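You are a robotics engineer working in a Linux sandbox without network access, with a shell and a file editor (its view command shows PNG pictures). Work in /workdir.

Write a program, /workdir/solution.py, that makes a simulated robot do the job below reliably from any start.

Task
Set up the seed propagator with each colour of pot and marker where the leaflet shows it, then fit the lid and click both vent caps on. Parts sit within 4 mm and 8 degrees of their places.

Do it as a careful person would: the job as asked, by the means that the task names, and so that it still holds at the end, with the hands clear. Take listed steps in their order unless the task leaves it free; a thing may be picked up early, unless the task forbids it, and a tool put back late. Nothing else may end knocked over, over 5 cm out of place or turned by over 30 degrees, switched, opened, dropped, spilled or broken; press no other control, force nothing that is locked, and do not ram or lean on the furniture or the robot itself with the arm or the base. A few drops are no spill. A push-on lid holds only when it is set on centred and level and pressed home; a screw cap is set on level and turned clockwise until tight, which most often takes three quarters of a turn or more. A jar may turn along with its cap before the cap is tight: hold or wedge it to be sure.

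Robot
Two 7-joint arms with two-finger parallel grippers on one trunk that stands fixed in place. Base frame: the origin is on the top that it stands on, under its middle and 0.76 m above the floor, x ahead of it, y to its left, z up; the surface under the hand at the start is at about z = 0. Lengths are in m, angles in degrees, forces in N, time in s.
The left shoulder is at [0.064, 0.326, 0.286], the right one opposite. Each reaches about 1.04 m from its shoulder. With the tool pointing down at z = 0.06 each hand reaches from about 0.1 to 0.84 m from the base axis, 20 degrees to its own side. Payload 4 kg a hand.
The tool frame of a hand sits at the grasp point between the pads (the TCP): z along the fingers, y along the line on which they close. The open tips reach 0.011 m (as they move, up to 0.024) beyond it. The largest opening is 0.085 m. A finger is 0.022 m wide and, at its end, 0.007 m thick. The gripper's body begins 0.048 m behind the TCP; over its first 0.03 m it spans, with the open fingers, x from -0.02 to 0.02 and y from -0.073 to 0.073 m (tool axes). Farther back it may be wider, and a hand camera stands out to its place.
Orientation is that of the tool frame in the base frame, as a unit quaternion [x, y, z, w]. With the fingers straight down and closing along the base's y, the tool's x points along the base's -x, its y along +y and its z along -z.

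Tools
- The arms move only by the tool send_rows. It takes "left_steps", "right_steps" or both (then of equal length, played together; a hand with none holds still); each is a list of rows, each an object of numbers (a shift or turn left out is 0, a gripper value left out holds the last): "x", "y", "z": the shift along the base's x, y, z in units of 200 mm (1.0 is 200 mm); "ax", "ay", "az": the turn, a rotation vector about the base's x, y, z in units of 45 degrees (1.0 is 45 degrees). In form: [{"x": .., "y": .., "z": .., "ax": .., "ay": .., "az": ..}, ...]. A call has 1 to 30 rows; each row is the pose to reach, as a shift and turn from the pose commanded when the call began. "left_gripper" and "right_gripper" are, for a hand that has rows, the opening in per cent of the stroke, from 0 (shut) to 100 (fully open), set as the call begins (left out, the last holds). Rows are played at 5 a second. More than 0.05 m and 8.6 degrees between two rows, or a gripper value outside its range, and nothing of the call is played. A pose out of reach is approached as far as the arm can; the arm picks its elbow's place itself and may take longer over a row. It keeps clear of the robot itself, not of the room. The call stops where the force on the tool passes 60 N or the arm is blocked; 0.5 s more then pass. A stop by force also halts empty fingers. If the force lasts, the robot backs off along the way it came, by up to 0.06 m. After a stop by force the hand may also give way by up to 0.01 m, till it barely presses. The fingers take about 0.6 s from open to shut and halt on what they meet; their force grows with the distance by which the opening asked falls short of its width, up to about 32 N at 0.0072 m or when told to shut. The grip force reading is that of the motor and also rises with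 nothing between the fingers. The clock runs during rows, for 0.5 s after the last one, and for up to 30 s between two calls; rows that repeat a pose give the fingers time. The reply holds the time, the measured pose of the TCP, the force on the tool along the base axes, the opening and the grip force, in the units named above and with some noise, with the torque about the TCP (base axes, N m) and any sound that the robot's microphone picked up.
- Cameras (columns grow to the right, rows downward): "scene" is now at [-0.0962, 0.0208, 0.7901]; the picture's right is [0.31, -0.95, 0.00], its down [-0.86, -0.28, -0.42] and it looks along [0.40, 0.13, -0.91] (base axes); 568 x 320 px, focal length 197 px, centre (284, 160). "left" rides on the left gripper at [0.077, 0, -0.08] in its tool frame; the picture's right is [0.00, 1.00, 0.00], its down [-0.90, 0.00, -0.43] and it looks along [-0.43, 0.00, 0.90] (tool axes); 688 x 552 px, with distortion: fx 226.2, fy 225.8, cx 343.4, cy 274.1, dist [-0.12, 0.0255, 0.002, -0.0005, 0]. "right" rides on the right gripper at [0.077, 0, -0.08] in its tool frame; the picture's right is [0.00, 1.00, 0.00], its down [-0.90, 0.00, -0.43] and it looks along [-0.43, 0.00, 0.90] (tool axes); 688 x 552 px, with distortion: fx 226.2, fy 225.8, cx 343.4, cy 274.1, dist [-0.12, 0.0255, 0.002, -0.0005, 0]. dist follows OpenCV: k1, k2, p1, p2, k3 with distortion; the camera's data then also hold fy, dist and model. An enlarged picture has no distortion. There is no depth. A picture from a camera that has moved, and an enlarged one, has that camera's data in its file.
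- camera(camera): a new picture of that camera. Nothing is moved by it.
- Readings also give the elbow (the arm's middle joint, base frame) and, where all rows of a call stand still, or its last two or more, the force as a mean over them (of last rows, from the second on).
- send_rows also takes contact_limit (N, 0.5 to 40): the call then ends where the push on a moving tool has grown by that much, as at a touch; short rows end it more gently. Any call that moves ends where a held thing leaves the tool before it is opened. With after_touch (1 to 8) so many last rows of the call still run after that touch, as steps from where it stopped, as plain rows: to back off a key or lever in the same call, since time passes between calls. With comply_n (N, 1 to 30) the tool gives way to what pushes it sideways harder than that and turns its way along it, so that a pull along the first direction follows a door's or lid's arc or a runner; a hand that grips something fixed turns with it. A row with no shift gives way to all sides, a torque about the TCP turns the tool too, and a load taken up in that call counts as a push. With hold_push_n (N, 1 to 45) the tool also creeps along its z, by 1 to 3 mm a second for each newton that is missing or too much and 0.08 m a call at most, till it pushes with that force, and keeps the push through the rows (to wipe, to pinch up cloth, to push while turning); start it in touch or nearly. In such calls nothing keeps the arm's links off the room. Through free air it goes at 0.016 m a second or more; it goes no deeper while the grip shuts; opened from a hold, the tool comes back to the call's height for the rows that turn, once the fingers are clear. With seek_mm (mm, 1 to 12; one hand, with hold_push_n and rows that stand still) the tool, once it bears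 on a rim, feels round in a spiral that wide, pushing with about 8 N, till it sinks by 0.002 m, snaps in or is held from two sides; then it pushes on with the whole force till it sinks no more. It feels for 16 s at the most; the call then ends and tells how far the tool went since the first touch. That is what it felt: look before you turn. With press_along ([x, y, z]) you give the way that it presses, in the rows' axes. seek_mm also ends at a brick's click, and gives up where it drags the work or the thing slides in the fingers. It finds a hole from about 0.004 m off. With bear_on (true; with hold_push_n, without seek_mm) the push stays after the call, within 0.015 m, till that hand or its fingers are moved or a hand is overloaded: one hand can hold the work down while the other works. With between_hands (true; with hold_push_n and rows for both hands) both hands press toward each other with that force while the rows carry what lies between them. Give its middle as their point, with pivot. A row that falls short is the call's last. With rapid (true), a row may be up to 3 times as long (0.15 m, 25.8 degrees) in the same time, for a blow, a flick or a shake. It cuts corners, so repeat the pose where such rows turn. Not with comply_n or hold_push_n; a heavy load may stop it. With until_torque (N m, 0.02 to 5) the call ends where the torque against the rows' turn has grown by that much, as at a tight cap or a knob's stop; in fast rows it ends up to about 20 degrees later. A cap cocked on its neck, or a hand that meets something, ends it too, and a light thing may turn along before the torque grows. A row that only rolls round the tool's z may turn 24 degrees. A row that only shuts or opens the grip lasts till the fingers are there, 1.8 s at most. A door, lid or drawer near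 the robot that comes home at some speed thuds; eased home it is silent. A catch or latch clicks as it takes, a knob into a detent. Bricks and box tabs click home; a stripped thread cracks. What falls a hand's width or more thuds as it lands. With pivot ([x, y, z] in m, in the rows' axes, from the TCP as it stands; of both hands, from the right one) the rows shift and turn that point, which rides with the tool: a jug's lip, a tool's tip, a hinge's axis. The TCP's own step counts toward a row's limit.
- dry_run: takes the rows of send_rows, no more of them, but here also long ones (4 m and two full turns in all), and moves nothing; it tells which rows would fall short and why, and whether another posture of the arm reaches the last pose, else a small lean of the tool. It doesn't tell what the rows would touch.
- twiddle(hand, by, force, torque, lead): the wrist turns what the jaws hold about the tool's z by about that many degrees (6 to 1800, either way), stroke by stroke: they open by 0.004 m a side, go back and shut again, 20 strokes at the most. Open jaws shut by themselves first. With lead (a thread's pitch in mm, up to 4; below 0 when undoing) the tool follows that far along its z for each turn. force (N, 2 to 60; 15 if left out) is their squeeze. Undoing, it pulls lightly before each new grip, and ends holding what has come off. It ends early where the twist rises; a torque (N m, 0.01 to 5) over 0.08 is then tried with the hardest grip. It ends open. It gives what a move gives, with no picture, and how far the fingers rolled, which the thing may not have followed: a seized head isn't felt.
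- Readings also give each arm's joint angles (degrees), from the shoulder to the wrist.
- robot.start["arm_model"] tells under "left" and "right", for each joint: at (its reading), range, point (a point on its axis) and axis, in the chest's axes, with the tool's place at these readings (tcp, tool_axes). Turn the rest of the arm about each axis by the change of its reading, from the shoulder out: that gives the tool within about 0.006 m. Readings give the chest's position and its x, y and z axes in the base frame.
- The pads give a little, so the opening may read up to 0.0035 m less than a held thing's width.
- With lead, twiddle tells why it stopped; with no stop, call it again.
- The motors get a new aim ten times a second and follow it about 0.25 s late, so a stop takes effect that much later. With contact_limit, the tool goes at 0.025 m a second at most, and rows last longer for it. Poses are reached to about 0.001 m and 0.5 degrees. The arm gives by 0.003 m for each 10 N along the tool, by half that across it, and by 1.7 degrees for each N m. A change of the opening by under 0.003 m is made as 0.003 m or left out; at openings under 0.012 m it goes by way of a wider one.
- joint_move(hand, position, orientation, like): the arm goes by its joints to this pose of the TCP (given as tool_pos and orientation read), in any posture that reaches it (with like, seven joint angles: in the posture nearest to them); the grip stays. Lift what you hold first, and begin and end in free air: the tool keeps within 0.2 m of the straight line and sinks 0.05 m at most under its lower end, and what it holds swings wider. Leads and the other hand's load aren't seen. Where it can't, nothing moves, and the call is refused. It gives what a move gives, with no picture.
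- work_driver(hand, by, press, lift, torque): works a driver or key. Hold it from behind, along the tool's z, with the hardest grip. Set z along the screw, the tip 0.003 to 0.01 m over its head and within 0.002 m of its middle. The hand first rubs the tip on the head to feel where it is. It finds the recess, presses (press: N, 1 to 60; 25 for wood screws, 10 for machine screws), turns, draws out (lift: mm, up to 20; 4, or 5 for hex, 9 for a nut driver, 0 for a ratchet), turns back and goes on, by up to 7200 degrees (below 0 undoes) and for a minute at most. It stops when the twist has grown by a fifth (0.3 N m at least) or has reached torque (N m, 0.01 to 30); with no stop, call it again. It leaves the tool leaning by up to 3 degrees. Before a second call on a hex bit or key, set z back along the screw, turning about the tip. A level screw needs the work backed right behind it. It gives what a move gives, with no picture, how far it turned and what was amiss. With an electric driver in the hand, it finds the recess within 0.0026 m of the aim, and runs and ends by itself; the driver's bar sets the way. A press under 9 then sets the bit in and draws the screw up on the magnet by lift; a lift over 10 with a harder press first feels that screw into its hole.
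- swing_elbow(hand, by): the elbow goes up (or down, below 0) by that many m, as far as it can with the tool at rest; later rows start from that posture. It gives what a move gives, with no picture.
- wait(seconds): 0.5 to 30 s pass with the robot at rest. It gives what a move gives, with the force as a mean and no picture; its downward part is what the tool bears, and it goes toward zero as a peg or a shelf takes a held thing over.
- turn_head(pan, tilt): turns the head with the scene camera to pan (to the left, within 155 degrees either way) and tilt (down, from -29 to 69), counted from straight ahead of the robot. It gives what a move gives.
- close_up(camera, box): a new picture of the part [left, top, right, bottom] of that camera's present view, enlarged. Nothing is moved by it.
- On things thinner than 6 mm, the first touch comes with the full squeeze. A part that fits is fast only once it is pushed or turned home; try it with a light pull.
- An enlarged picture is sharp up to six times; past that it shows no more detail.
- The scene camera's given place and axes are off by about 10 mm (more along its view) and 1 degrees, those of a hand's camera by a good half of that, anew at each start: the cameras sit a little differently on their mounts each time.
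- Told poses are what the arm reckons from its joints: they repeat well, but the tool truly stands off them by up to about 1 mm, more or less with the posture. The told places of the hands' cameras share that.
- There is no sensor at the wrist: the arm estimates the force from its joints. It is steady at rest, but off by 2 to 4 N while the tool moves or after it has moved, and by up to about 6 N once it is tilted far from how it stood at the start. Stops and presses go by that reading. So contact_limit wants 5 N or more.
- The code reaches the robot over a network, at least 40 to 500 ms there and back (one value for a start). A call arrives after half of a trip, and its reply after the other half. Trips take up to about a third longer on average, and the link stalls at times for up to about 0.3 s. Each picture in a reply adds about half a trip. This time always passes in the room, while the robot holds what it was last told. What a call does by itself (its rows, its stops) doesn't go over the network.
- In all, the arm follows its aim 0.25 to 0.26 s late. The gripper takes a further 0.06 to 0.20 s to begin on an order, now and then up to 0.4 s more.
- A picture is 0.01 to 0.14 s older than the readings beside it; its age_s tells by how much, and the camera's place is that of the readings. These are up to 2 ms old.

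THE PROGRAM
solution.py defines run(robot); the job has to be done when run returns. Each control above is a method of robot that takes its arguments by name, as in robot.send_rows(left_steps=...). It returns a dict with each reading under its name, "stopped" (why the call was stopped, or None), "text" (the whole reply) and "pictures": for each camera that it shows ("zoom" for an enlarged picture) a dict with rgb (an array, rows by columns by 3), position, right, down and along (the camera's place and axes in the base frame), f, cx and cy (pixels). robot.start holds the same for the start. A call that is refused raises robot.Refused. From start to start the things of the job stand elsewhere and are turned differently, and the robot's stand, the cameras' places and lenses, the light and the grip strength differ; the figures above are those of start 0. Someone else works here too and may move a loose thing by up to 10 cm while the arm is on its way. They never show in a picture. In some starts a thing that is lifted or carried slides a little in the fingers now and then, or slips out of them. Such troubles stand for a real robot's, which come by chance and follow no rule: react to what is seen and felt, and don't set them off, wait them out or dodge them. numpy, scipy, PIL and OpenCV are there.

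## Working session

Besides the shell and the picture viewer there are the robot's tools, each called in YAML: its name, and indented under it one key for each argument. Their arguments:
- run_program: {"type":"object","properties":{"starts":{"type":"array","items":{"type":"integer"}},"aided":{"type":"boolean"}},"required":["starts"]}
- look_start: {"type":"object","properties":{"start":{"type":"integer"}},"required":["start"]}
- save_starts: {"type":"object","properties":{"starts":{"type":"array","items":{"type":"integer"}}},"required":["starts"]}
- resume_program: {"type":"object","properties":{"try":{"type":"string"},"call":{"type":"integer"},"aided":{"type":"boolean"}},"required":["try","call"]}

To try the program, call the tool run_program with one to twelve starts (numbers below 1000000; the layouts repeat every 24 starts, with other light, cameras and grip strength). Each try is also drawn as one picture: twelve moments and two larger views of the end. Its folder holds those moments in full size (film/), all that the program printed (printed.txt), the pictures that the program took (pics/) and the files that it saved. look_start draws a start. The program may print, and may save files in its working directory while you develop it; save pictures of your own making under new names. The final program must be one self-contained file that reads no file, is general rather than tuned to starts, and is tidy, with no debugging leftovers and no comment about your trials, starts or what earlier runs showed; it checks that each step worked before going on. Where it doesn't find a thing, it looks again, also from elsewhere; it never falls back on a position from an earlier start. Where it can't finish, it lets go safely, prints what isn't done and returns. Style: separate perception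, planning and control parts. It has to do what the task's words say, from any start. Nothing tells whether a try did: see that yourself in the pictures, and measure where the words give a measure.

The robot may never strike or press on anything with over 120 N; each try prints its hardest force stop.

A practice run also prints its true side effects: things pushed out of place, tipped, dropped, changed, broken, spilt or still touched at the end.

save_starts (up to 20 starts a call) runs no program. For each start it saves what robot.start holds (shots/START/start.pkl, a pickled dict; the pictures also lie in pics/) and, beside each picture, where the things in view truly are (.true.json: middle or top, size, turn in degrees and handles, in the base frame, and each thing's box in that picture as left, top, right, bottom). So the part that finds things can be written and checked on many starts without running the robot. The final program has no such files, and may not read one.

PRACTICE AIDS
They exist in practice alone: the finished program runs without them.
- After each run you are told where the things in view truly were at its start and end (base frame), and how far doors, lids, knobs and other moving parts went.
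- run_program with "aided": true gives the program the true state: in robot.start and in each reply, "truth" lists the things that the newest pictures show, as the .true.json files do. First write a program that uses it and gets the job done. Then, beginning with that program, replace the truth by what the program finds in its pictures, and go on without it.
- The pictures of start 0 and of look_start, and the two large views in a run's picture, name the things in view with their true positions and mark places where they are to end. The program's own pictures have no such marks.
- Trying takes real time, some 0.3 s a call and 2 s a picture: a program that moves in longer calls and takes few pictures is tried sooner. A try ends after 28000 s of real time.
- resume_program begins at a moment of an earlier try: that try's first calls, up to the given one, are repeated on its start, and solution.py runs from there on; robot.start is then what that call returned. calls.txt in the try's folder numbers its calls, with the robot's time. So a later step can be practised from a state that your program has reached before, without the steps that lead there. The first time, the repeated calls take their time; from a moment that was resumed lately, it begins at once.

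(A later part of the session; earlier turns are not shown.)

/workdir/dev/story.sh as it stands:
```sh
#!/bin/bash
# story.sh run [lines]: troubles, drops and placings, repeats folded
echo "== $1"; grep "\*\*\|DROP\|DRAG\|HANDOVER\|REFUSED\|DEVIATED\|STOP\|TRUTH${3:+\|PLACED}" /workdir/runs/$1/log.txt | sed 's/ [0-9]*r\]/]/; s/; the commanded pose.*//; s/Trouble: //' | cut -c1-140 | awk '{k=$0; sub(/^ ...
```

```bash
cd /workdir && ls -la runs/023_start191 | head -8; ls -la runs/023_start191/log.txt runs/023_start191/calls.txt; cat runs/023_start191/printed.txt; ls -la runs/023_start190 runs/023_start194 | head -40; tail -5 runs/023_start190/log.txt runs/023_start194/log.txt; cat src/g_planning.py
```

```text
total 20100
drwxr-xr-x  4 agent agent    4096 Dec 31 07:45 .
drwxr-xr-x 93 agent agent    4096 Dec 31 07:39 ..
-rw-r--r--  1 agent agent    1374 Jan  1  1970 calls.txt
drwxr-xr-x  2 agent agent    4096 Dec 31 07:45 film
-rw-r--r--  1 agent agent 1436495 Jan  1  1970 film.png
-rw-r--r--  1 agent agent    1954 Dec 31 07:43 log.txt
-rw-r--r--  1 agent agent  611101 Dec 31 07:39 p0003.pkl
-rw-r--r-- 1 agent agent 1374 Jan  1  1970 runs/023_start191/calls.txt
-rw-r--r-- 1 agent agent 1954 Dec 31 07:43 runs/023_start191/log.txt
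runs/023_start190:
total 23092
drwxr-xr-x  4 agent agent   4096 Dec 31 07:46 .
drwxr-xr-x 93 agent agent   4096 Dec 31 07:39 ..
drwxr-xr-x  2 agent agent   4096 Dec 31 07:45 .link
-rw-r--r--  1 agent agent   1763 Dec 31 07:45 log.txt
-rw-r--r--  1 agent agent 609741 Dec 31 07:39 p0004.pkl
-rw-r--r--  1 agent agent 604717 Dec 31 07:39 p0005.pkl
-rw-r--r--  1 agent agent 590630 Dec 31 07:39 p0009.pkl
-rw-r--r--  1 agent agent 590263 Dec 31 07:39 p0012.pkl
-rw-r--r--  1 agent agent 584083 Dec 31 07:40 p0015.pkl
-rw-r--r--  1 agent agent 583143 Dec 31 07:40 p0018.pkl
-rw-r--r--  1 agent agent 522773 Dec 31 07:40 p0022.pkl
-rw-r--r--  1 agent agent 528171 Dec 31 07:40 p0026.pkl
-rw-r--r--  1 agent agent 513019 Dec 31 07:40 p0029.pkl
-rw-r--r--  1 agent agent 520740 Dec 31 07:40 p0032.pkl
-rw-r--r--  1 agent agent 593040 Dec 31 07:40 p0036.pkl
-rw-r--r--  1 agent agent 628272 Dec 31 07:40 p0037.pkl
-rw-r--r--  1 agent agent 606780 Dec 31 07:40 p0038.pkl
-rw-r--r--  1 agent agent 535136 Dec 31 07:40 p0039.pkl
-rw-r--r--  1 agent agent 536492 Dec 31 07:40 p0040.pkl
-rw-r--r--  1 agent agent 552969 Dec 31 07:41 p0041.pkl
-rw-r--r--  1 agent agent 550210 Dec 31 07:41 p0042.pkl
-rw-r--r--  1 agent agent 554151 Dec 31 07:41 p0043.pkl
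-rw-r--r--  1 agent agent 542005 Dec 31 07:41 p0044.pkl
-rw-r--r--  1 agent agent 535858 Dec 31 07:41 p0045.pkl
-rw-r--r--  1 agent agent 557410 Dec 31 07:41 p0046.pkl
-rw-r--r--  1 agent agent 556076 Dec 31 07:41 p0047.pkl
-rw-r--r--  1 agent agent 595224 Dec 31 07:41 p0048.pkl
-rw-r--r--  1 agent agent 574345 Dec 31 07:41 p0049.pkl
-rw-r--r--  1 agent agent 580201 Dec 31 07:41 p0050.pkl
-rw-r--r--  1 agent agent 550264 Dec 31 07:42 p0051.pkl
-rw-r--r--  1 agent agent 550326 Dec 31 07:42 p0052.pkl
-rw-r--r--  1 agent agent 550053 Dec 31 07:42 p0053.pkl
-rw-r--r--  1 agent agent 565026 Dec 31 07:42 p0054.pkl
-rw-r--r--  1 agent agent 567637 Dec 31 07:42 p0055.pkl
-rw-r--r--  1 agent agent 530745 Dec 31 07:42 p0056.pkl
-rw-r--r--  1 agent agent 543444 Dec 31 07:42 p0057.pkl
-rw-r--r--  1 agent agent 567747 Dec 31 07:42 p0058.pkl
-rw-r--r--  1 agent agent 558360 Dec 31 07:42 p0059.pkl


# ======================================================================================
# Planning
# ======================================================================================

BACK_OFF = 0.075    # the height from which the hand looks at a thing and goes straight down
TRANSIT = 0.012     # room to spare on the way from place to place
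GAPS = np.array([7, 4.5, 3]) * MM   # between each pad and a thing that is to be taken, as far as there is room
PUT_GAP = 4.5 * MM  # between each pad and a thing that has been let go
TOUCHING = -4 * MM  # the room to spare that stands for a touch, with all margins used up
DETOUR = 70         # the cost of passing a thing from hand to hand, in the units of all other costs
CRAMPED = 400       # the cost of working with less than the usual margins
LEVEL = 0.02        # the most that the tool's z may rise; above that, joint_move does not keep to the posture asked
MEETING_SPOTS = [(0.38, 0, 0.25), (0.38, -0.1, 0.25), (0.3, 0.12, 0.25), (0.3, -0.12, 0.25)]
CAMERA_AT = np.array([0.077, 0, -0.08])

Grasp = namedtuple("Grasp", "cost arm hold opening tool posture")
Drag = namedtuple("Drag", "cost arm stroke tool posture")


class Chain:
    """The joints of one arm. Angles are in radians, and every method takes a stack of postures or poses."""

    def __init__(self, model, chest):
        self.points, self.axes = move(chest, model["point"]), unit(model["axis"]) @ chest[:3, :3].T
        self.tool = chest @ pose(Rotation.from_matrix(np.transpose(model["tool_axes"])).as_matrix(), model["tcp"])
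        self.at, (self.low, self.high) = np.radians(model["at"]), np.radians(model["range"]).T
        self.upper, self.fore = np.linalg.norm(self.points[[3, 5]] - self.points[[1, 3]], axis=1)
        self.hand = np.linalg.norm(self.tool[:3, 3] - self.points[5])
        self.shoulder = np.r_[self.points[0, :2], self.points[1, 2]]

    def forward(self, joints):
        """The tool's pose, and a point on each joint's axis and that axis."""
        frames, points, axes = np.tile(np.eye(4), (len(joints), 1, 1)), [], []
        for point, axis, angles in zip(self.points, self.axes, (joints - self.at).T):
            points.append(frames[:, :3, :3] @ point + frames[:, :3, 3])
            axes.append(frames[:, :3, :3] @ axis)
            step = np.tile(np.eye(4), (len(joints), 1, 1))
            step[:, :3, :3] = Rotation.from_rotvec(angles[:, None] * axis).as_matrix()
            step[:, :3, 3] = point - step[:, :3, :3] @ point
            frames = frames @ step
        return frames @ self.tool, np.stack(points, axis=1), np.stack(axes, axis=1)

    def guess(self, frames):
        """Postures with the elbow up that nearly reach the poses."""
        reach = frames[:, :3, 3] - self.hand * frames[:, :3, 2] - self.shoulder
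        span = np.clip(np.linalg.norm(reach, axis=1), 0.2, self.upper + self.fore - 0.01)
        joints = np.zeros((len(frames), 7))
        joints[:, 0] = np.sign(self.axes[0, 2]) * np.arctan2(reach[:, 1], reach[:, 0])
        joints[:, 1] = angle_between(reach, Z) - np.arccos((self.upper ** 2 + span ** 2 - self.fore ** 2) / (2 * self.upper * span))
        joints[:, 3] = np.arccos((span ** 2 - self.upper ** 2 - self.fore ** 2) / (2 * self.upper * self.fore))
        tools, _, axes = self.forward(joints)
        basis = np.stack([np.cross(axes[:, 5], axes[:, 4]), axes[:, 5], axes[:, 4]], axis=2)
        rest = basis.transpose(0, 2, 1) @ frames[:, :3, :3] @ tools[:, :3, :3].transpose(0, 2, 1) @ basis
        roll = np.arctan2(rest[:, 1, 2], rest[:, 0, 2])
        flip = np.abs(roll) > 110 * DEG
        joints[:, 4] = roll + np.pi * flip
        joints[:, 5] = np.arccos(np.clip(rest[:, 2, 2], -1, 1)) * np.where(flip, -1, 1)
        joints[:, 6] = np.sign(dots(axes[:, 4], axes[:, 6])) * np.arctan2(rest[:, 2, 1], -rest[:, 2, 0]) + np.pi * flip
        return (joints + np.pi) % (2 * np.pi) - np.pi

    def solve(self, frames, seeds=None):
        """The postures next to the seeds that reach the poses with the upper arm's roll kept, and which do."""
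        joints = self.guess(frames) if seeds is None else np.array(np.broadcast_to(seeds, (len(frames), 7)))
        for _ in range(12):
            tools, points, axes = self.forward(joints)
            turns = Rotation.from_matrix(frames[:, :3, :3] @ tools[:, :3, :3].transpose(0, 2, 1)).as_rotvec()
            miss = np.c_[frames[:, :3, 3] - tools[:, :3, 3], 0.3 * turns]
            effect = np.concatenate([np.cross(axes, tools[:, None, :3, 3] - points), 0.3 * axes], axis=2)
            effect[:, 2] = 0
            step = (effect @ np.linalg.solve(effect.transpose(0, 2, 1) @ effect + 1e-5 * np.eye(6), miss[..., None]))[..., 0]
            joints += step / np.maximum(np.abs(step).max(axis=1, keepdims=True) / 0.4, 1)
        within = (joints > self.low + 2 * DEG) & (joints < self.high - 2 * DEG)
        return joints, (np.abs(miss).max(axis=1) < 1e-4) & within.all(axis=1)

    def strain(self, joints):
        """A cost for postures near a joint's limit or with the elbow or wrist nearly straight."""
        play = np.minimum(joints - self.low, self.high - joints)
        play = np.c_[play, np.abs(joints[:, 5]) - 8 * DEG, joints[:, 3] - 15 * DEG]
        return 40 * (np.maximum(1 - play / (14 * DEG), 0) ** 2).sum(axis=1)


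@lru_cache(maxsize=64)
def hand_probes(*openings):
    """Points on the hand with the fingers at each of these openings, and the room that each point needs."""
    groups = [(HOUSING + [CAMERA_CASE], 0.035, 0.01), (knuckles(max(openings)), 0.02, 0.004)]
    groups += [(pads(opening), 0.008, MM) for opening in openings]
    points = [np.concatenate([block.surface(spacing) for block in blocks]) for blocks, spacing, _ in groups]
    return np.concatenate(points), np.concatenate([np.full(len(part), group[2]) for part, group in zip(points, groups)])


def spare(distances, needs):
    """How much more room there is than is needed; from 0 down to TOUCHING as the margin is used up."""
    return np.maximum(distances - needs, 0) + TOUCHING * ramp(distances, needs, 0) + np.minimum(distances, 0)


def clearances(chain, joints, bodies, openings, load=None, ample=0.04):
    """The room to spare between an arm, with the points of its load, and each body; the last row is to itself."""
    tools, points, _ = chain.forward(joints)
    probes, needs = hand_probes(*np.round(openings, 3))
    if load is not None:
        probes, needs = np.r_[probes, load], np.r_[needs, np.full(len(load), 2 * MM)]
    middle = (probes.min(axis=0) + probes.max(axis=0)) / 2
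    reach = np.max(np.linalg.norm(probes - middle, axis=1) + needs)
    probes, middles = move(tools, probes), move(tools, middle[None])[:, 0]
    corners = [points[:, 1], points[:, 3], points[:, 5], tools[:, :3, 3] - 0.2 * tools[:, :3, 2]]
    links = np.concatenate([np.linspace(a, b, 7, axis=1)[:, 1:] for a, b in zip(corners, corners[1:])], axis=1)
    rooms = []
    for body in bodies:
        room = spare(body.distance(links, exact_within=0.11) - np.repeat([0.055, 0.05, 0.045], 6), 0.01).min(axis=1)
        near = body.distance(middles, exact_within=0) < reach + ample
        if near.any():
            room[near] = np.minimum(room[near], spare(body.distance(probes[near], exact_within=ample), needs).min(axis=1))
        rooms.append(room)
    own = [distance_to_line(probes[:, ::3], points[:, None, 1], end) for end in (points[:, None, 3], chain.shoulder * (1, 1, 0))]
    return np.minimum(rooms + [spare(np.minimum(*own) - 0.055, needs[::3]).min(axis=1)], ample)


def crowding(room, ample=0.015):
    """The cost of having only so much room to spare."""
    return 60 * (1 - np.minimum(room / ample, 1)) ** 2


def receptions(shape, local, width):
    """The cost, by hold and by turn, of taking over a thing that sits so in the other hand."""
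    wide, costs = width + 2 * PUT_GAP, np.full((len(shape.holds), len(shape.turns)), np.inf)
    giver = Body("hand", np.eye(4), pads(width) + pads(wide) + knuckles(wide) + HOUSING + [CAMERA_CASE])
    for index, hold in enumerate(shape.holds):
        if not hold.grazing:
            probes, needs = hand_probes(hold.width, hold.width + 2 * PUT_GAP)
            room = (giver.distance(move(local @ np.array(shape.turns) @ hold.frame, probes), 0.02) - needs).min(axis=1)
            costs[index] = np.where(room > 3 * MM, crowding(room, 0.01), np.inf)
    return costs


@lru_cache
def pairings(shape):
    """The cost of passing a thing from each of its holds to each other one."""
    return np.array([receptions(shape, inverse(hold.frame), hold.width).min(axis=1) for hold in shape.holds])


def grow_trees(ends, draw, clear, stride=20 * DEG):
    """A path between two postures, found by growing a tree from each toward random postures; or None."""
    trees = [[[end]] for end in ends]

    def nearest(tree, posture):
        return tree[np.argmin(np.linalg.norm(np.array([branch[-1] for branch in tree]) - posture, axis=1))]

    for side in [0, 1] * 500:
        aim = draw()
        branch = nearest(trees[side], aim)
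        tip = branch[-1] + stride * unit(aim - branch[-1])
        if clear(branch[-1], tip):
            trees[side].append(branch + [tip])
            other = nearest(trees[1 - side], tip)
            if clear(tip, other[-1]):
                return (branch + [tip] + other[::-1])[::1 - 2 * side]
    return None


def straightened(path, clear):
    """The path without its start and without the postures that can be passed by."""
    kept = [0]
    while kept[-1] < len(path) - 1:
        ahead = range(len(path) - 1, kept[-1] + 1, -1)
        kept.append(next((index for index in ahead if clear(path[kept[-1]], path[index])), kept[-1] + 1))
    return [path[index] for index in kept[1:]]


def rise_to_carry(shape, frame):
    """How far to lift a thing so that it passes over the pots, and the lid over the markers too."""
    return max((0.115 if shape is LID else 0.09) - move(frame, shape.corners)[:, 2].min(), 0.04)


class Planner:
    """Chooses holds, places, camera views and the ways between them. It moves nothing."""

    def __init__(self, bench, arms):
        self.bench, self.arms = bench, arms
        self.chance, self.doubt = np.random.default_rng(0), 0
        self.shunned = defaultdict(list)    # for each arm, the postures in which something went wrong
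        self.homes = {arm: arm.chain.solve((shift(0.36, arm.chain.shoulder[1], 0.3) @ turn(Z, np.pi) @ DOWN)[None])[0][0] for arm in arms}

    def home(self, arm, roll=None):
        """A posture with the hand high above the bench in front of its own shoulder."""
        return np.r_[self.homes[arm][:6], np.clip(arm.joints[6], -2, 2) if roll is None else roll]

    def reluctance(self, arm, joints):
        """Costs for postures that are far from the present one, across the other arm's place or like a shunned one.

        A random part grows with the doubt, so that a step that failed is tried in another way.
        """
        across = -np.sign(arm.chain.shoulder[1]) * arm.chain.forward(joints)[0][:, 1, 3]
        costs = 0.04 * np.abs(joints - arm.joints).max(axis=1) / DEG + 150 * np.maximum(across - 0.2, 0)
        for posture in self.shunned[arm]:
            costs += 80 * (np.abs(joints - posture).max(axis=1) < 20 * DEG)
        return costs + self.chance.uniform(0, 12 * self.doubt, len(joints))

    def obstacles(self, arm, without=(), now=False):
        """What is in an arm's way, now or once the other arm has gone home, as it will unless it holds something else."""
        other = arm.other
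        posture = other.joints if now or other.load not in (None, *without) else self.home(other)
        riders = [cap for cap in self.bench.caps if cap.carrier is not None and cap.carrier is arm.load]
        return self.bench.room() + self.bench.bodies([*without, arm.load, *riders]) + other.bodies(posture)

    def airspace(self, arm, without=(), now=False):
        """The obstacles for a hand that is on its way or looks about."""
        low_air = Body("low air", np.eye(4), [Block((-1, -2, -1), (2, 2, self.bench.unsafe_below))])
        return self.obstacles(arm, without, now) + [low_air]

    def route(self, arm, goal):
        """Postures to go through, one after the other, that take the arm to the goal clear of everything."""
        ends, bodies = np.array([arm.joints, goal]), self.airspace(arm, now=True)
< truncated lines 265-298 >
...ody in bodies] + [False])
        for station in (frames, backed(frames, BACK_OFF / 3), backed(frames, BACK_OFF), raised(frames, rise)):
            live = np.flatnonzero(np.isfinite(costs))
            postures.append(postures[-1].copy())
            if len(live):
                postures[-1][live], reached = arm.chain.solve(station[live], postures[-2][live])
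                steady = np.abs(postures[-1] - postures[1])[live].max(axis=1) < 45 * DEG
                costs[live[~(reached & steady)]] = np.inf
                live = live[reached & steady]
            if len(live):
                room = clearances(arm.chain, postures[-1][live], bodies, openings)
                overdrawn[live] = np.maximum(overdrawn[live], room.min(axis=0) / TOUCHING)
                costs[overdrawn > 0.9] = np.inf
                tight[live] = np.minimum(tight[live], room[~flat].min(axis=0))
                strain[live] = np.maximum(strain[live], arm.chain.strain(postures[-1][live]))
        costs += crowding(tight) + CRAMPED * (overdrawn > 0) + 200 * overdrawn + strain + self.reluctance(arm, postures[3])
        return costs, postures[3], postures[4]

    def _holds(self, arm, thing, frame, gap, extra=(), without=()):
        """The costs of every hold of a thing at this pose, by hold and by turn, with the tool's poses and postures."""
        shape, bodies = thing.shape, self.obstacles(arm, [thing, *without]) + list(extra)
        frame = self.bench.unsunk(shape, frame)
        tools = np.array([frame @ np.array(shape.turns) @ hold.frame for hold in shape.holds])
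        widths, count = np.array([hold.width for hold in shape.holds]), len(shape.turns)
        costs, postures = np.zeros((len(widths), count)), np.zeros((len(widths), count, 7))
        for width in set(widths):
            rated = self.rate(arm, tools[widths == width].reshape(-1, 4, 4), [width, width + 2 * gap], bodies,
                              rise_to_carry(shape, frame))
            costs[widths == width], postures[widths == width] = rated[0].reshape(-1, count), rated[1].reshape(-1, count, 7)
        return costs + [[hold.cost] for hold in shape.holds], tools, postures

    def takings(self, arm, thing, frame, gap, extra=(), without=()):
        """The same for picking a thing up; only one that lies flat can be taken by a grazing hold."""
        costs, tools, postures = self._holds(arm, thing, frame, gap, extra, without)
        costs[[hold.grazing and abs(frame[2, 1]) < 0.8 for hold in thing.shape.holds]] = np.inf
        return costs + 12 * (GAPS[0] - gap) / MM, tools, postures

    def effort(self, thing, frame, without=()):
        """The least cost of picking a thing up from a pose, were some other things gone."""
        return min(self.takings(arm, thing, frame, gap, (), without)[0].min() for arm in self.arms for gap in GAPS[1:])

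    def blockers(self, thing):
        """The parts that have to be set aside to make room for the hands at a thing; none if that is of no use."""
        bench, limit = self.bench, min(self.effort(thing, thing.frame) - CRAMPED / 2, 2 * CRAMPED)
        movable = [part for part in bench.parts if part is not thing and not part.lost and part.carrier is not bench.lid
                   and (part.shape.round or part.carrier is bench.base) and part.body().distance(thing.middle[None])[0] < 0.12]
        least = self.effort(thing, thing.frame, movable)
        if least >= limit:
            return []
        for part in sorted(movable, key=lambda part: (part.shape.round, -np.linalg.norm(part.middle - thing.middle))):
            others = [other for other in movable if other is not part]
            if self.effort(thing, thing.frame, others) < least + CRAMPED / 3:
                movable = others
        return movable[::-1]

    def onward(self, thing, goal, extra, changes):
        """For each arm, the cost of putting a thing at a pose from each hold, with at most so many changes of hands."""
        costs = {arm: self._holds(arm, thing, goal, PUT_GAP, extra)[0].min(axis=1) for arm in self.arms}
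        for _ in range(changes):
            costs = {arm: np.minimum(costs[arm], DETOUR + (pairings(thing.shape) + costs[arm.other]).min(axis=1))
                     for arm in self.arms}
        return costs

    def grasp(self, thing, start, goal, extra=()):
        """The best way, if any, to take a thing at one pose such that it can be put at another."""
        options = []
        for (arm, onward), gap in itertools.product(self.onward(thing, goal, extra, changes=2).items(), GAPS):
            costs, tools, postures = self.takings(arm, thing, start, gap, extra)
            costs += onward[:, None]
            best = np.unravel_index(np.argmin(costs), costs.shape)
            hold = thing.shape.holds[best[0]]
            options.append(Grasp(costs[best], arm, hold, hold.width + 2 * gap, tools[best], postures[best]))
        return min((option for option in options if np.isfinite(option.cost)), key=lambda option: option.cost, default=None)

    def dock(self, arm, tools, thing):
        """The cost of sliding along the tool to each pose in mid air, and the postures there and when backed off."""
        near, reached = arm.chain.solve(tools)
        far, fine = arm.chain.solve(tools @ shift(z=-BACK_OFF), near)
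        live = reached & fine & (np.abs(far - near).max(axis=1) < 30 * DEG) & (tools[:, 2, 2] < LEVEL)
        costs = np.zeros(len(tools))
        bodies = [body for body in self.airspace(arm, [thing]) if not body.name.startswith(arm.other.side + " hand")]
        for joints in (near, far):
            if live.any():
                room = clearances(arm.chain, joints[live], bodies, [WIDEST]).min(axis=0)
                costs[live] += np.where(room > TRANSIT, crowding(room, 0.04) + arm.chain.strain(joints[live]), np.inf) / 2
        return np.where(live, costs + self.reluctance(arm, near), np.inf), near, far

    def handover(self, giver, goal):
        """The posture in which a hand holds out its load, and how the other one takes it for the goal; or None.

        The taking tool's pose is given in the thing's frame.
        """
        thing, taker, options = giver.load, giver.other, []
        shape, ways = thing.shape, [spin @ turn(Y, lean * DEG) @ DOWN for spin in spins(8) for lean in (25, 55, 78, 90)]
        tools = np.array([shift(*spot) @ way @ roll for spot in MEETING_SPOTS for way in ways for roll in spins(12)])
        offered, postures, _ = self.dock(giver, tools, thing)
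        tools, postures, offered = (column[np.isfinite(offered)] for column in (tools, postures, offered))
        takings = receptions(shape, thing.local, giver.opening) + self.onward(thing, goal, (), changes=1)[taker][:, None]
        for flat in np.argsort(takings, axis=None)[:min(np.isfinite(takings).sum(), 16)]:
            hold, spin = shape.holds[flat // len(shape.turns)], shape.turns[flat % len(shape.turns)]
            costs, near, far = self.dock(taker, tools @ thing.local @ spin @ hold.frame, thing)
            costs += takings.flat[flat] + offered
            options += [(Grasp(costs[index], taker, hold, hold.width + 2 * PUT_GAP, spin @ hold.frame, far[index]),
                         near[index], postures[index]) for index in np.flatnonzero(np.isfinite(costs))]
        for grasp, near, posture in sorted(options, key=lambda option: option[0].cost)[:50]:
            if clearances(taker.chain, np.array([near, grasp.posture]), giver.bodies(posture)[:-2], [WIDEST]).min() > 0.02:
                return posture, grasp
        return None

    def delivery(self, arm, seat):
        """The seat with the held thing turned as suits the arm best, and the posture above it; or None."""
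        shape = arm.load.shape
        costs, _, postures = self.rate(arm, seat.frame @ np.array(shape.turns) @ inverse(arm.load.local),
                                       [arm.opening, arm.opening + 2 * PUT_GAP], self.obstacles(arm), rise_to_carry(shape, seat.frame))
        best = np.argmin(costs)
        return (Seat(seat.host, seat.local @ shape.turns[best], seat.entry), postures[best]) if np.isfinite(costs[best]) else None

    def pokes(self, arm, thing, slopes):
        """Tool poses, leaning by these angles, with the shut finger tips on a thing; their costs, and the postures above."""
        tools = np.array([spin @ turn(Y, slope) @ DOWN @ roll for slope in slopes for spin in spins(8 if slope else 1)
                          for roll in spins(12)])
        tips = move(tools, np.concatenate([pad.corners() for pad in pads(0)]))
        lowest = tips[..., 2:] < tips[..., 2:].min(axis=1, keepdims=True) + MM
        top = move(self.bench.unsunk(thing.shape, thing.frame), thing.shape.corners)[:, 2].max()
        tools[:, :3, 3] = np.r_[thing.middle[:2], top + MM] - (tips * lowest).sum(axis=1) / lowest.sum(axis=1)
        costs, postures, _ = self.rate(arm, tools, [0], self.obstacles(arm, [thing]), 0.04)
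        best = np.argsort(costs)[:min(np.isfinite(costs).sum(), 40)]
        return tools[best], costs[best], postures[best]

    def drags(self, arm, thing):
        """The strokes by which the shut finger tips can drag a thing without it or the arm meeting anything."""
        bodies, points = self.obstacles(arm, [thing]), move(raised(thing.frame, 5 * MM), thing.shape.surface)
        needs = [min(body.distance(points).min(), 0) - MM for body in bodies]
        tools, start_costs, postures = self.pokes(arm, thing, np.radians([0, 15, 30, 45, 60]))
        for way in compass(12) if len(tools) else ():
            costs = start_costs
            for stroke in np.outer((0.012, 0.028, 0.048, 0.07), way):
                costs = np.maximum(costs, self.rate(arm, shift(*stroke) @ tools, [0], bodies, 0.04)[0])
                if np.isinf(costs).all() or any(body.distance(points + stroke).min() < need for body, need in zip(bodies, needs)):
                    break
                yield Drag(costs.min(), arm, stroke, tools[np.argmin(costs)], postures[np.argmin(costs)])

    def drag(self, thing):
        """The best stroke, if any, to get a thing to where it can be taken, or at least toward a free place."""
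        if thing.shape is LID or (thing.shape is MARKER and np.ptp(thing.corners[:, 2]) > 0.045):
            return None
        aim = next(self.free_places(thing), self.bench.base.frame)[:3, 3]

        @lru_cache
        def prospect(*stroke):
            effort = self.effort(thing, shift(*stroke) @ thing.frame)
            return min(effort, 2 * CRAMPED) + 2000 * np.linalg.norm(aim - thing.middle - stroke)

        options = [option for arm in self.arms for option in self.drags(arm, thing)]
        return min(options, key=lambda option: option.cost + prospect(*option.stroke), default=None)

    def free_places(self, thing):
        """Points just above the bare top or a board, as poses, the roomiest and nearest first."""
        spots = np.array([(x, y, 0) for x in np.arange(0.1, 0.55, 0.02) for y in np.arange(-0.44, 0.6, 0.02)])
        radius = max(np.linalg.norm(move(stand, thing.shape.corners)[:, :2], axis=1).max() for stand in thing.shape.stands)
        room, beyond = np.full(len(spots), 0.1), self.bench.beyond_boards(spots)
        spots[beyond < 0, 2] = BOARD_TOP
        for body in self.bench.room()[:1] + self.bench.bodies([thing, *self.bench.boards]):
            room = np.minimum(room, body.distance(spots + 0.02 * Z) - radius)
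        free = (np.abs(beyond) > radius + 5 * MM) & (spots[:, 1] < self.bench.ends[1] - 0.1) & (room > 0.015)
        merit = np.where(free, room - 0.1 * np.linalg.norm(spots - thing.middle, axis=1), -np.inf)
        while np.isfinite(merit).any():
            spot = spots[np.argmax(merit)]
            merit[np.linalg.norm(spots - spot, axis=1) < 0.06] = -np.inf
            yield shift(*spot + 2 * MM * Z)

    def stopover(self, thing, goal, extra=()):
        """A free place to which a thing can be brought and from which it gets to its goal past the extra bodies; or None."""
        places = (Seat(None, spot @ thing.shape.stands[0]) for spot in itertools.islice(self.free_places(thing), 18))
        return next((place for place in places if self.grasp(thing, place.frame, goal, extra)
                     and (thing.carrier in self.arms or self.grasp(thing, thing.frame, place.frame))), None)

    def drop_off(self, arm):
        """The posture above a free place where the held thing can be put down, if need be turned as it is; or None."""
        shape = arm.load.shape
        spots = list(itertools.islice(self.free_places(arm.load), 9))
        stands = shape.stands + [shape.resting(spin @ pose(arm.load.frame[:3, :3])) for spin in spins(4)]
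        plans = (self.delivery(arm, Seat(None, spot @ stand)) for stand in stands for spot in spots)
        return next((plan[1] for plan in plans if plan), None)

    def lookouts(self, near=()):
        """Points to look at, each with a way to look: round the given points first, then all over the bench."""
        for way, point in itertools.product([0 * Z, *compass(3)], near):
            yield point * (1, 1, 0), unit(0.5 * way - Z)
        for way, x, y in itertools.product(compass(4)[[0, 2, 1, 3]], (0.3, 0.14, 0.47), (0.33, 0, -0.33)):
            yield np.array([x, y, 0]), unit(0.45 * way - Z)

    def view(self, arms, points, distance, wishes, without=()):
        """An arm and a posture from which its camera sees the points, looking about along one of the wished ways."""
        target, options = np.mean(points, axis=0), []
        tools = np.array([spin @ turn(Y, -lean) @ DOWN for lean in leans(60) for spin in spins(18)])
        rays = tools[:, :3, :3] @ unit((-0.15, 0, 1))
        tools[:, :3, 3] = target - distance * rays - tools[:, :3, :3] @ CAMERA_AT
        off = angle_between(rays[:, None], np.atleast_2d(wishes)).min(axis=1) / DEG
        tools, rays, off = tools[off < 50], rays[off < 50], off[off < 50]
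        for arm in arms:
            joints, possible = arm.chain.solve(tools)
            if not possible.any():
                continue
            joints, count = joints[possible], possible.sum()
            room = clearances(arm.chain, joints, self.airspace(arm), [arm.opening]).min(axis=0)
            eyes = np.repeat(target - distance * rays[possible], len(points), axis=0)
            hidden = np.any([body.cuts(np.tile(points, (count, 1)), eyes, shrink=MM)
                             for body in self.obstacles(arm, without) + arm.bodies()[:1]], axis=0).reshape(count, -1)
            costs = (off[possible] + 100 * hidden.mean(axis=1) + arm.chain.strain(joints) + crowding(room, 0.04) / 2
                     + self.reluctance(arm, joints))
            options += [(cost, arm, posture) for cost, free, posture in zip(costs, room, joints) if free > TRANSIT]
        if not options:
            raise Trouble("there is no place to look from")
        return min(options, key=lambda option: option[0])[1:]tail: option used in invalid context -- 5
```

```bash
cd /workdir && for r in 190 194; do tail -n 3 runs/023_start$r/log.txt; done; ls -la --time-style=full-iso runs/023_start19[014]/log.txt; dev/story.sh 023_start189 70 p; dev/story.sh 023_start184 50 p; cat dev/t_plan.py; nproc; free -g
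```

```text
[68 115s 236r]   spot leaflet err [-25.9   2.7   2.8] tilt 27.3/0 yaw -91.8/-92.0 zooms 1
[70 115s 370r]   spot blue pot MISS zooms 2
[70 115s 375r] scan [ 300. -330.    0.] [ 0.4  0.  -0.9] ['blue pot', 'board 2']
[55 92s 226r]   spot board 2 err [ 1.8 -0.4 -8.5] tilt 0.0/0 yaw 90.5/-89.0 zooms 1
[55 92s 357r] scan [300.   0.   0.] [ 0.4  0.  -0.9] ['lid', 'board 1']
[60 128s 373r]   spot lid err [ 0.9 -0.6 -0.4] tilt 0.0/0 yaw 81.1/81.0 zooms 1
-rw-r--r-- 1 agent agent 1763 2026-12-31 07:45:47.453333353 +0000 runs/023_start190/log.txt
-rw-r--r-- 1 agent agent 1954 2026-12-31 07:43:30.905328362 +0000 runs/023_start191/log.txt
-rw-r--r-- 1 agent agent 1603 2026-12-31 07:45:59.977333810 +0000 runs/023_start194/log.txt
== 023_start189
[104 280s] PLACED yellow pot 0.8 mm 0.0 deg
[129 335s] PLACED blue pot 0.3 mm 0.0 deg
[154 388s] PLACED white pot 0.7 mm 0.0 deg
[176 434s] PLACED red pot 0.8 mm 0.0 deg
[188 461s]   DROP yellow marker [323.4  89.9 156.3] 1.55 base [292.3  50.4  17.3]
[190 464s] ** the yellow marker has slipped from the fingers.
[227 545s] PLACED yellow marker 1.0 mm 0.3 deg
[253 598s] PLACED blue marker 1.6 mm 0.2 deg
[275 638s] PLACED white marker 0.6 mm 0.2 deg
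[299 684s] PLACED red marker 1.7 mm 2.6 deg
[323 731s]   DROP lid [241.7 -18.  209.9] 1.36 base [292.5  50.8  16.8]
[325 735s] ** the lid has slipped from the fingers.
[332 749s] ** there is no way to get hold of the lid for its place.
      x6
[467 1308s] ** the lid is not where it was.
[475 1331s] ** there is no way to get hold of the lid for its place.
[475 1331s] ** Stopped: a step failed again and again.
[478 1347s] ** Not done: lid, vent cap 1, vent cap 2.
== 023_start184
[100 303s] PLACED yellow pot 0.6 mm 0.0 deg
[124 358s] PLACED blue pot 0.9 mm 0.0 deg
[149 413s] PLACED white pot 0.4 mm 0.0 deg
[172 463s] PLACED red pot 0.4 mm 0.0 deg
[195 512s] PLACED yellow marker 2.9 mm 3.5 deg
[200 524s] ** the blue marker is not where it was.
[223 572s] PLACED blue marker 1.5 mm 0.3 deg
[246 623s] PLACED white marker 1.3 mm 0.1 deg
[258 653s]   DROP red marker [316.4 121.9 149.9] 0.66 base [281.4  86.7  16.9]
[260 657s] ** the red marker has slipped from the fingers.
[303 759s] PLACED red marker 0.8 mm 0.4 deg
[338 847s] PLACED vent cap 1 1.0 mm 0.0 deg
[352 889s]   DROP lid [359.9  53.  201.8] 1.93 base [281.9  88.2  16.5]
[353 891s]   TRUTH moved white marker [0.198, 0.128, 0.056] -> [0.194, 0.129, 0.056] 4
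[353 891s]   TRUTH moved red marker [0.201, 0.04, 0.056] -> [0.198, 0.044, 0.056] 5
[354 893s] ** the lid has slipped from the fingers.
[389 1002s] PLACED lid 0.5 mm 0.1 deg
[439 1116s] PLACED lid 0.8 mm 0.4 deg
[469 1183s] PLACED vent cap 1 0.6 mm 0.0 deg
[494 1238s] PLACED vent cap 2 0.9 mm 0.0 deg
[503 1264s] ** Done: pots, markers, lid and both vent caps are fitted.
"""t_plan.py run... : from the state after the survey, the grasp costs for all parts"""
import sys;sys.path.insert(0,'/workdir/dev')
from replay import *
import re
for run in sys.argv[1:]:
    n=[int(m[1]) for l in open(f'/workdir/runs/{run}/log.txt') if (m:=re.search(r'^\[(\d+) .*leaflet \[',l))][-1]
    j,a,p=load(run,n);b=j.bench;b.unsafe_below=.075;P=j.planner
    for a in j.arms: a.joints=P.home(a);a.frame=a.chain.forward(a.joints[None])[0][0]
    seats=b.seats(*[('yellow','blue','white','red')]*2);out=[]
    for th,seat in seats.items():
        G=P.grasp(th,th.frame,seat.frame)
        out.append(f"{G.cost:.0f}/{(G.opening-G.hold.width)/2/MM:.0f}" if G else th.name+' NONE')
        th.frame=seat.frame
    print(run,int(run.split('start')[1])%24,' '.join(out),flush=True)
2
               total        used        free      shared  buff/cache   available
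Mem:               3           0           3           0           0           3
Swap:              0           0           0
```

```bash
cd /workdir && cat src/i_job.py
```

```text
# ======================================================================================
# The job
# ======================================================================================

ATTEMPTS = 8            # at a step, before it is put off or given up
PATIENCE = 5400         # s, after which nothing is tried a second time
TOUCH = 8               # N, the push at which a hand on its way in has met something
DRAGGING = 6            # N, the push of the finger tips on a thing that they drag
SEATING = 10            # N, enough to seat a loose fit
GRIP_HOLDS = 22         # N, the hardest push under which a part stays put between the fingers
NEAR_PLACE = (6 * MM, 8 * DEG)  # as seen from the hand that has just let go
IN_PLACE = (3 * MM, 6 * DEG)    # as seen in the inspection


class Setback(Exception):
    """The lid is off again, so the work has to be gone through from its start."""


class Job:
    """The steps of the work. Each makes sure of its effect and raises Trouble if that is missing."""

    def __init__(self, robot):
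        self.machine, self.bench = Machine(robot), Bench()
        self.arms = self.machine.arms
        self.planner, self.eyes = Planner(self.bench, self.arms), Eyes(self.machine, self.bench)
        self.seats, self.stands = {}, {}

    # ----- Getting about

    def park(self, arm):
        home = self.planner.home(arm)
        if np.abs(home - arm.joints).max() > 2 * DEG:
            arm.follow(self.planner.route(arm, home))

    def go(self, arm, posture):
        if arm.other.load is None:
            self.park(arm.other)
        load = arm.load
        try:
            arm.follow(self.planner.route(arm, posture))
        except Trouble:
            if arm.load is load:
                self.planner.shunned[arm].append(posture)
            raise

    def look_at(self, points, distance, wishes, without=(), arms=None):
        """Brings an empty hand's camera to where it sees the points, and returns its arm."""
        arms = arms or [arm for arm in self.arms if arm.load is None]
        arm, posture = self.planner.view(arms, points, distance, wishes, without)
        self.go(arm, posture)
        return arm

    def insist(self, step, *arguments):
        """Repeats a step, each time from how things then stand, until it reports that it is done."""
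        for attempt in range(ATTEMPTS):
            self.planner.doubt = attempt
            try:
                if step(*arguments):
                    return
            except Trouble as trouble:
                print(f"Trouble: {trouble}.")
                if self.machine.clock > PATIENCE:
                    break
        raise Trouble("a step failed again and again")

    # ----- Finding things

    def scan(self, point, way, things, thorough=False):
        """Looks for those of the things that are lost from one lookout, and returns the picture taken there."""
        arm = self.look_at([point], 0.36, way, things)
        picture = self.eyes.wide(arm)
        lost = [thing for thing in self.bench.things if thing in things and thing.lost]
        found = [self.eyes.spot(thing, arm, picture, thorough) for thing in lost]
        for index, thing in enumerate(lost):
            if thing.lost and any(found[index:]):
                self.eyes.spot(thing, arm, picture, thorough)
        return picture

    def hunt(self, things, skip=0):
        """Looks from one lookout after another, but for the first few, until none of the things is lost."""
        lost = [thing for thing in things if thing.lost]
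        for arm in self.arms:
            if lost and arm.load is not None:
                self.park(arm)
        lookouts = self.planner.lookouts([thing.middle for thing in lost if thing.frame is not None])
        for point, way in itertools.islice(lookouts, skip, None):
            if any(thing.lost for thing in lost):
                with contextlib.suppress(Trouble):
                    self.scan(point, way, lost, thorough=True)
        if any(thing.lost for thing in lost):
            raise Trouble("not found: " + ", ".join(thing.name for thing in lost if thing.lost))
        for thing in lost:
            if toppled(thing.shape, thing.frame):
                self.study(thing)

    def study(self, thing):
        """Measures a thing from two more sides."""
        pictures = []
        for ways in unit(0.6 * compass(6) - Z).reshape(2, 3, 3):
            with contextlib.suppress(Trouble):
                arm = self.look_at(thing.corners, 0.25, ways, [thing])
                pictures.append(self.eyes.close(arm, thing.corners, margin=0.025))
        self.eyes.triangulate(thing, pictures)

    def calibrate(self, arm):
        base, pictures = self.bench.base, []
        self.hunt([base])
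        for way in compass(4):
            self.look_at(base.corners[:8], 0.3, unit(0.6 * way - Z), [base], [arm])
            pictures.append(self.eyes.close(arm, base.corners, margin=0.035))
        base.lost = not self.eyes.calibrate(arm, pictures)
        return not base.lost

    def survey(self):
        """Finds the bench's ends and all that stands on it."""
        bench = self.bench
        pictures = [self.scan(point, way, bench.things) for point, way in itertools.islice(self.planner.lookouts(), 3)]
        left = bench_end(pictures[0], bench.bodies())
        bench.ends = (left - BENCH_LENGTH, left)
        self.hunt([bench.leaflet, *bench.parts], skip=3)
        bench.holders = [Body("holder", marker.frame, [HOLDER]) for marker in bench.markers.values()]
        bench.unsafe_below = 0.075
        return True

    def read_leaflet(self):
        leaflet = self.bench.leaflet
        self.hunt([leaflet])
        for aside in (0, 0.5, -0.5):
            way = unit(leaflet.frame[:3, :3] @ (aside, 1, 0))
            pots, markers = self.eyes.read_leaflet(self.look_at(move(leaflet.frame, PANELS), 0.3, way, [leaflet]))
            if pots and markers:
                self.seats = self.bench.seats(pots, markers)
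                return True
        leaflet.lost = True
        raise Trouble("the leaflet cannot be read")

    # ----- Moving one part

    def hover(self, thing, plan, opening):
        """Brings the hand above a thing, makes sure of where that is, and returns the plan's tool pose put right."""
        arm, planned = plan.arm, thing.frame
        self.go(arm, plan.posture)
        arm.grip(opening)
        if not (self.eyes.check(thing, arm) and within(thing.shape, thing.frame, planned, 5 * MM, 6 * DEG)):
            raise Trouble(f"the {thing.name} is not where it was")
        tool = motion(thing.shape, planned, thing.frame) @ plan.tool
        arm.slide(backed(tool, BACK_OFF))
        return tool

    def drag(self, thing):
        """Draws a thing out of a tight place with the shut finger tips."""
        plan = self.planner.drag(thing)
        if plan is None:
            return
        arm, tool = plan.arm, self.hover(thing, plan, 0)
        arm.slide(raised(tool, -np.ptp(thing.corners[:, 2]) - 4 * MM), step=5 * MM, contact_limit=TOUCH)
        thing.frame, thing.lost = shift(*plan.stroke) @ thing.frame, True
        arm.slide(shift(*plan.stroke) @ arm.frame, step=8 * MM, hold_push_n=DRAGGING, press_along=[0, 0, -1])
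        arm.slide(backed(arm.frame, BACK_OFF))

    def take(self, thing, seat):
        """Picks a thing up such that it can be put on the seat."""
        grasp = self.planner.grasp(thing, thing.frame, seat.frame)
        if grasp is None:
            thing.lost = True
            raise Trouble(f"there is no way to get hold of the {thing.name} for its place")
        arm, opening = grasp.arm, grasp.opening
        tool, planned = self.hover(thing, grasp, opening), thing.frame
        try:
            if arm.slide(tool, contact_limit=TOUCH):
                thing.lost = True
                raise Trouble(f"the fingers met something on the way to the {thing.name}")
            if not (self.eyes.check(thing, arm, 4 * MM) and within(thing.shape, thing.frame, planned, 4 * MM, 6 * DEG)):
                raise Trouble(f"the {thing.name} has moved")
            if grasp.hold.grazing:
                arm.slide(raised(tool, -10 * MM), step=2.5 * MM, contact_limit=TOUCH)
                arm.slide(raised(arm.frame, (tip_reach(opening) - tip_reach(grasp.hold.width)) * tool[2, 2]))
            self.stands.setdefault(thing, Seat(None, thing.frame, 2 * HOLDER.half[2] * (thing.shape is MARKER)))
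            arm.seize(thing, grasp.hold)
        except Trouble:
            self.planner.shunned[arm].append(grasp.posture)
            arm.grip(opening)
            arm.slide(backed(arm.frame, BACK_OFF))
            raise
        arm.slide(raised(arm.frame, rise_to_carry(thing.shape, thing.frame)))

    def hand_over(self, giver, seat):
        """Passes the held thing to the other hand, which takes it such that it can be put on the seat."""
        thing = giver.load
        picture = self.eyes.close(giver, thing.corners)
        with contextlib.suppress(Trouble):
            thing.local = self.eyes.held(giver, [picture])
        plan = self.planner.handover(giver, seat.frame)
        if plan is None:
            raise Trouble(f"the {thing.name} cannot be put in its place as it is held")
        posture, grasp = plan
        taker, opening, planned = grasp.arm, grasp.opening, thing.local
        self.go(giver, posture)
        self.go(taker, grasp.posture)
        taker.grip(opening)
        away = taker.frame
        try:
            for distances in ([BACK_OFF, 0.03], [0], [0]):
                thing.local = self.eyes.held(giver, [self.eyes.close(taker, thing.corners)])
                if not within(thing.shape, thing.local, planned, 6 * MM, 8 * DEG):
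                    raise Trouble(f"the {thing.name} has moved in the fingers")
                if any(taker.slide(thing.frame @ grasp.tool @ shift(z=-far), contact_limit=TOUCH) for far in distances):
                    raise Trouble(f"the fingers met something on the way to the {thing.name}")
            taker.seize(thing, grasp.hold)
        except Trouble:
            taker.grip(opening)
            taker.slide(away)
            raise
        giver.release()
        giver.slide(giver.frame @ shift(z=-BACK_OFF))

    def gauge(self, arm, host):
        """Measures the held thing and its host. The lid hides the base from its own hand, so the other one looks."""
        thing = arm.load
        thing.local = self.eyes.held(arm, [self.eyes.close(arm, thing.corners)])
        if host is None:
            return
        if thing.shape is LID:
            observer = self.look_at(move(host.frame, host.shape.surface), 0.36, unit(compass(8)[1::2] - 0.6 * Z), [host])
            self.eyes.locate(host, [self.eyes.anchored(observer, thing, host)])
            self.park(observer)
        else:
            self.eyes.check(host, arm)
        if host.lost:
            raise Trouble(f"the {host.name} is not where it was")

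    def line_up(self, arm, seat):
        """Brings the held thing to just above its seat, and returns that seat as the thing is turned for it."""
        thing, clear = arm.load, max(seat.entry, BOARD_TOP) + 4 * MM
        for leeway in (1.5, 2.5, 3, 3):
            plan = self.planner.delivery(arm, seat)
            if plan is None:
                raise Trouble(f"the {thing.name} cannot be put there as it is held")
            turned, planned = plan[0], plan[0].frame @ inverse(thing.local)
            self.go(arm, plan[1])
            self.gauge(arm, seat.host)
            tool = turned.frame @ inverse(thing.local)
            change = to_twist(inverse(planned) @ tool)
            if np.linalg.norm(change[:3]) > 6 * MM or np.linalg.norm(change[3:]) > 5 * DEG:
                continue
            arm.slide(raised(tool, arm.frame[2, 3] - tool[2, 3]))
            stopped = arm.slide(raised(tool, clear + MM), contact_limit=TOUCH)
            again = self.eyes.held(arm, [self.eyes.close(arm, thing.corners)])
            if not stopped and within(thing.shape, again, thing.local, leeway * MM, leeway * DEG):
                arm.slide(raised(tool, clear))
                return turned
            thing.local = again
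            arm.slide(raised(arm.frame, rise_to_carry(thing.shape, thing.frame)))
        raise Trouble(f"the {thing.name} does not stay lined up with its place")

    def lower(self, arm, seat):
        """Sets the held thing down into its seat, feeling for the way in if it does not sink by itself."""
        thing, snaps = arm.load, arm.load.shape is CAP

        def still_out(share):
            return thing.frame[2, 3] - seat.frame[2, 3] > share * seat.entry > 0

        if not snaps:
            arm.slide(raised(seat.frame, -3 * MM) @ inverse(thing.local), step=3 * MM, contact_limit=TOUCH)
        arm.push(SEATING, rows=12 if snaps else 8)
        if still_out(0.75 if snaps else 0.3):
            arm.push(SEATING, seek_mm=4)
        if thing.shape in (CAP, LID) and seat.host is not None and not still_out(0.75):
            arm.push(GRIP_HOLDS)
        if still_out(0.4) and not snaps:
            arm.slide(raised(arm.frame, rise_to_carry(thing.shape, thing.frame)))
            raise Trouble(f"the {thing.name} does not go down into its place")

    def press_home(self, arm, cap, clicked):
        """Presses on a cap that sits on its neck with the shut fingers, harder each time, until it clicks."""
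        arm.grip(0)
        tools, _, postures = self.planner.pokes(arm, cap, [0])
        if len(tools) == 0:
            raise Trouble(f"the {cap.name} cannot be reached from above")
        self.go(arm, postures[0])
        arm.slide(raised(tools[0], -3 * MM), contact_limit=TOUCH)
        for force in (28, 36, 45):
            if not clicked():
                arm.push(force, rows=12)
        arm.slide(backed(arm.frame, BACK_OFF))

    def put(self, arm, seat):
        """Puts the held thing on a seat, lets go and looks whether it sits there."""
        thing = arm.load
        seat = self.line_up(arm, seat)
        self.machine.heard.clear()
        self.lower(arm, seat)
        arm.release()
        arm.slide(backed(arm.frame, BACK_OFF))
        thing.frame = raised(seat.frame, (thing.frame[2, 3] - seat.frame[2, 3]) * (thing.shape is CAP or seat.host is None))
        if not self.eyes.check(thing, arm, 5 * MM):
            raise Trouble(f"the {thing.name} is not where it was put")
        if seat.host is None:
            return

        def clicked():
            return any("snap" in sound or "click" in sound for sound in self.machine.heard)

        if thing.shape is CAP and not clicked() and within(CAP, thing.frame, seat.frame, 9 * MM, 10 * DEG):
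            self.press_home(arm, thing, clicked)
            thing.frame = seat.frame
            self.eyes.check(thing, arm, 5 * MM)
        if thing.lost or not within(thing.shape, thing.frame, seat.frame, *NEAR_PLACE) or (thing.shape is CAP and not clicked()):
            raise Trouble(f"the {thing.name} does not sit right")
        thing.ride_on(seat.host)

    def bring(self, thing, seat):
        if thing.carrier not in self.arms:
            self.take(thing, seat)
        for _ in range(2):
            if self.planner.delivery(thing.carrier, seat) is None:
                self.hand_over(thing.carrier, seat)
        self.put(thing.carrier, seat)

    def set_aside(self, thing):
        """Takes a round part to a free place, and any other back to where it stood."""
        self.hunt([thing])
        place = self.planner.stopover(thing, self.seats[thing].frame) if thing.shape.round else self.stands[thing]
        if place is None:
            raise Trouble(f"there is no free place for the {thing.name}")
        if thing.carrier is not None or not within(thing.shape, thing.frame, place.frame, 0.03, 10 * DEG):
            self.bring(thing, place)
        return True

    def make_room(self, thing):
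        """Has another look at a thing that the hands hardly get at, then clears its surroundings or draws it out."""
        thing.lost = True
        self.hunt([thing])
        effort = self.planner.effort(thing, thing.frame)
        blockers = self.planner.blockers(thing) if effort > CRAMPED else []
        for part in blockers:
            self.insist(self.set_aside, part)
            thing.lost = True
        if not blockers and effort > CRAMPED * (1 if self.planner.doubt % 2 else 3):
            self.drag(thing)
        self.hunt([thing])

    def install(self, thing):
        seat, lid = self.seats[thing], self.bench.lid
        for arm in self.arms:
            if arm.load is not thing:
                self.set_down(arm)
        if lid.fallen:
            raise Setback
        self.hunt([seat.host, thing])
        if thing.carrier is None and self.planner.effort(thing, thing.frame) > CRAMPED:
            self.make_room(thing)
        if seat.host is lid and lid.carrier is None:
            raise Setback
        if thing.carrier is not seat.host:
            self.bring(thing, seat)
        return True

    def keep_in_reach(self, cap):
        """Moves a cap that the fitted lid would keep the hands from."""
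        lid = self.bench.lid
        fitted = self.seats[lid].frame
        goal, later = fitted @ self.seats[cap].local, [lid.body(fitted)]
        self.hunt([cap])
        grasp = self.planner.grasp(cap, cap.frame, goal, later) if cap.carrier is None else None
        if cap.carrier is lid or (grasp is not None and grasp.cost < CRAMPED):
            return True
        place = self.planner.stopover(cap, goal, later)
        if place is None:
            raise Trouble(f"there is no free place for the {cap.name}")
        self.bring(cap, place)
        return False

    # ----- The whole

    def inspect(self, things):
        """Looks at fitted parts from one side after another, and counts those not seen to sit right as loose again."""
        base, doubtful = self.bench.base, list(things)
        for way in unit(np.array([(1, 0.4, -1), (-1, -0.4, -1.4), (0.6, -0.8, -1.2), (-0.6, 0.8, -1.2)])):
            if doubtful:
                points = np.concatenate([thing.corners for thing in doubtful])
                arm = self.look_at(points[::8], 0.27, way, self.bench.things)
                if self.bench.lid in things or self.eyes.check(base, arm):
                    doubtful = [thing for thing in doubtful if not self.sits_right(thing, arm)]
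        for thing in doubtful:
            print(f"The {thing.name} does not sit right.")
            thing.ride_on(None)
        return not doubtful

    def sits_right(self, thing, arm):
        goal = self.seats[thing].frame
        thing.frame = goal
        return self.eyes.check(thing, arm, 5 * MM) and within(thing.shape, thing.frame, goal, *IN_PLACE)

    def complete(self, things):
        """Fits these parts in their order, putting off any that will not go, and has a look at the result."""
        for _ in range(ATTEMPTS):
            for thing in filter(things.__contains__, self.seats):
                self.planner.shunned.clear()
                try:
                    self.insist(self.install, thing)
                except Trouble:
                    print(f"Putting off the {thing.name}.")
                    for arm in self.arms:
                        self.insist(self.set_down, arm)
            if all(thing.carrier is not None for thing in things) and self.inspect(things):
                return
            if self.machine.clock > PATIENCE:
                break
        raise Trouble("not all parts could be fitted")

    def assemble(self):
        bench = self.bench
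        if bench.lid.fallen:
            self.insist(self.set_aside, bench.lid)
            bench.lid.fallen = False
        self.complete(bench.contents)
        for cap in bench.caps:
            with contextlib.suppress(Trouble):
                self.insist(self.keep_in_reach, cap)
        self.insist(self.install, bench.lid)
        self.complete([bench.lid, *bench.caps])

    def work(self):
        for arm in self.arms:
            self.insist(self.calibrate, arm)
        self.insist(self.survey)
        self.insist(self.read_leaflet)
        for _ in range(ATTEMPTS):
            with contextlib.suppress(Setback):
                return self.assemble()

    def set_down(self, arm):
        """Lowers what a hand still holds until it touches, at a free place if there is one, and lets go."""
        thing = arm.load
        if thing is not None:
            with contextlib.suppress(Trouble):
                posture = self.planner.drop_off(arm)
                if posture is not None:
                    self.go(arm, posture)
        if arm.load is not None:
            above = arm.frame
            arm.slide(raised(above, -2 * MM - thing.corners[:, 2].min()), contact_limit=TOUCH)
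            arm.release()
            thing.lost = True
            arm.slide(above)
        return True

    def finish(self):
        """Empties the hands, takes them away and tells what is left to do."""
        for arm in self.arms:
            with contextlib.suppress(Trouble):
                self.insist(self.set_down, arm)
            with contextlib.suppress(Trouble):
                self.park(arm)
        left = [thing.name for thing in self.bench.parts if thing not in self.seats or thing.carrier is not self.seats[thing].host]
        print("Not done: " + ", ".join(left) + "." if left else "Done: pots, markers, lid and both vent caps are fitted.")


def run(robot):
    job = Job(robot)
    try:
        job.work()
    except Trouble as trouble:
        print(f"Stopped: {trouble}.")
    job.finish()
```

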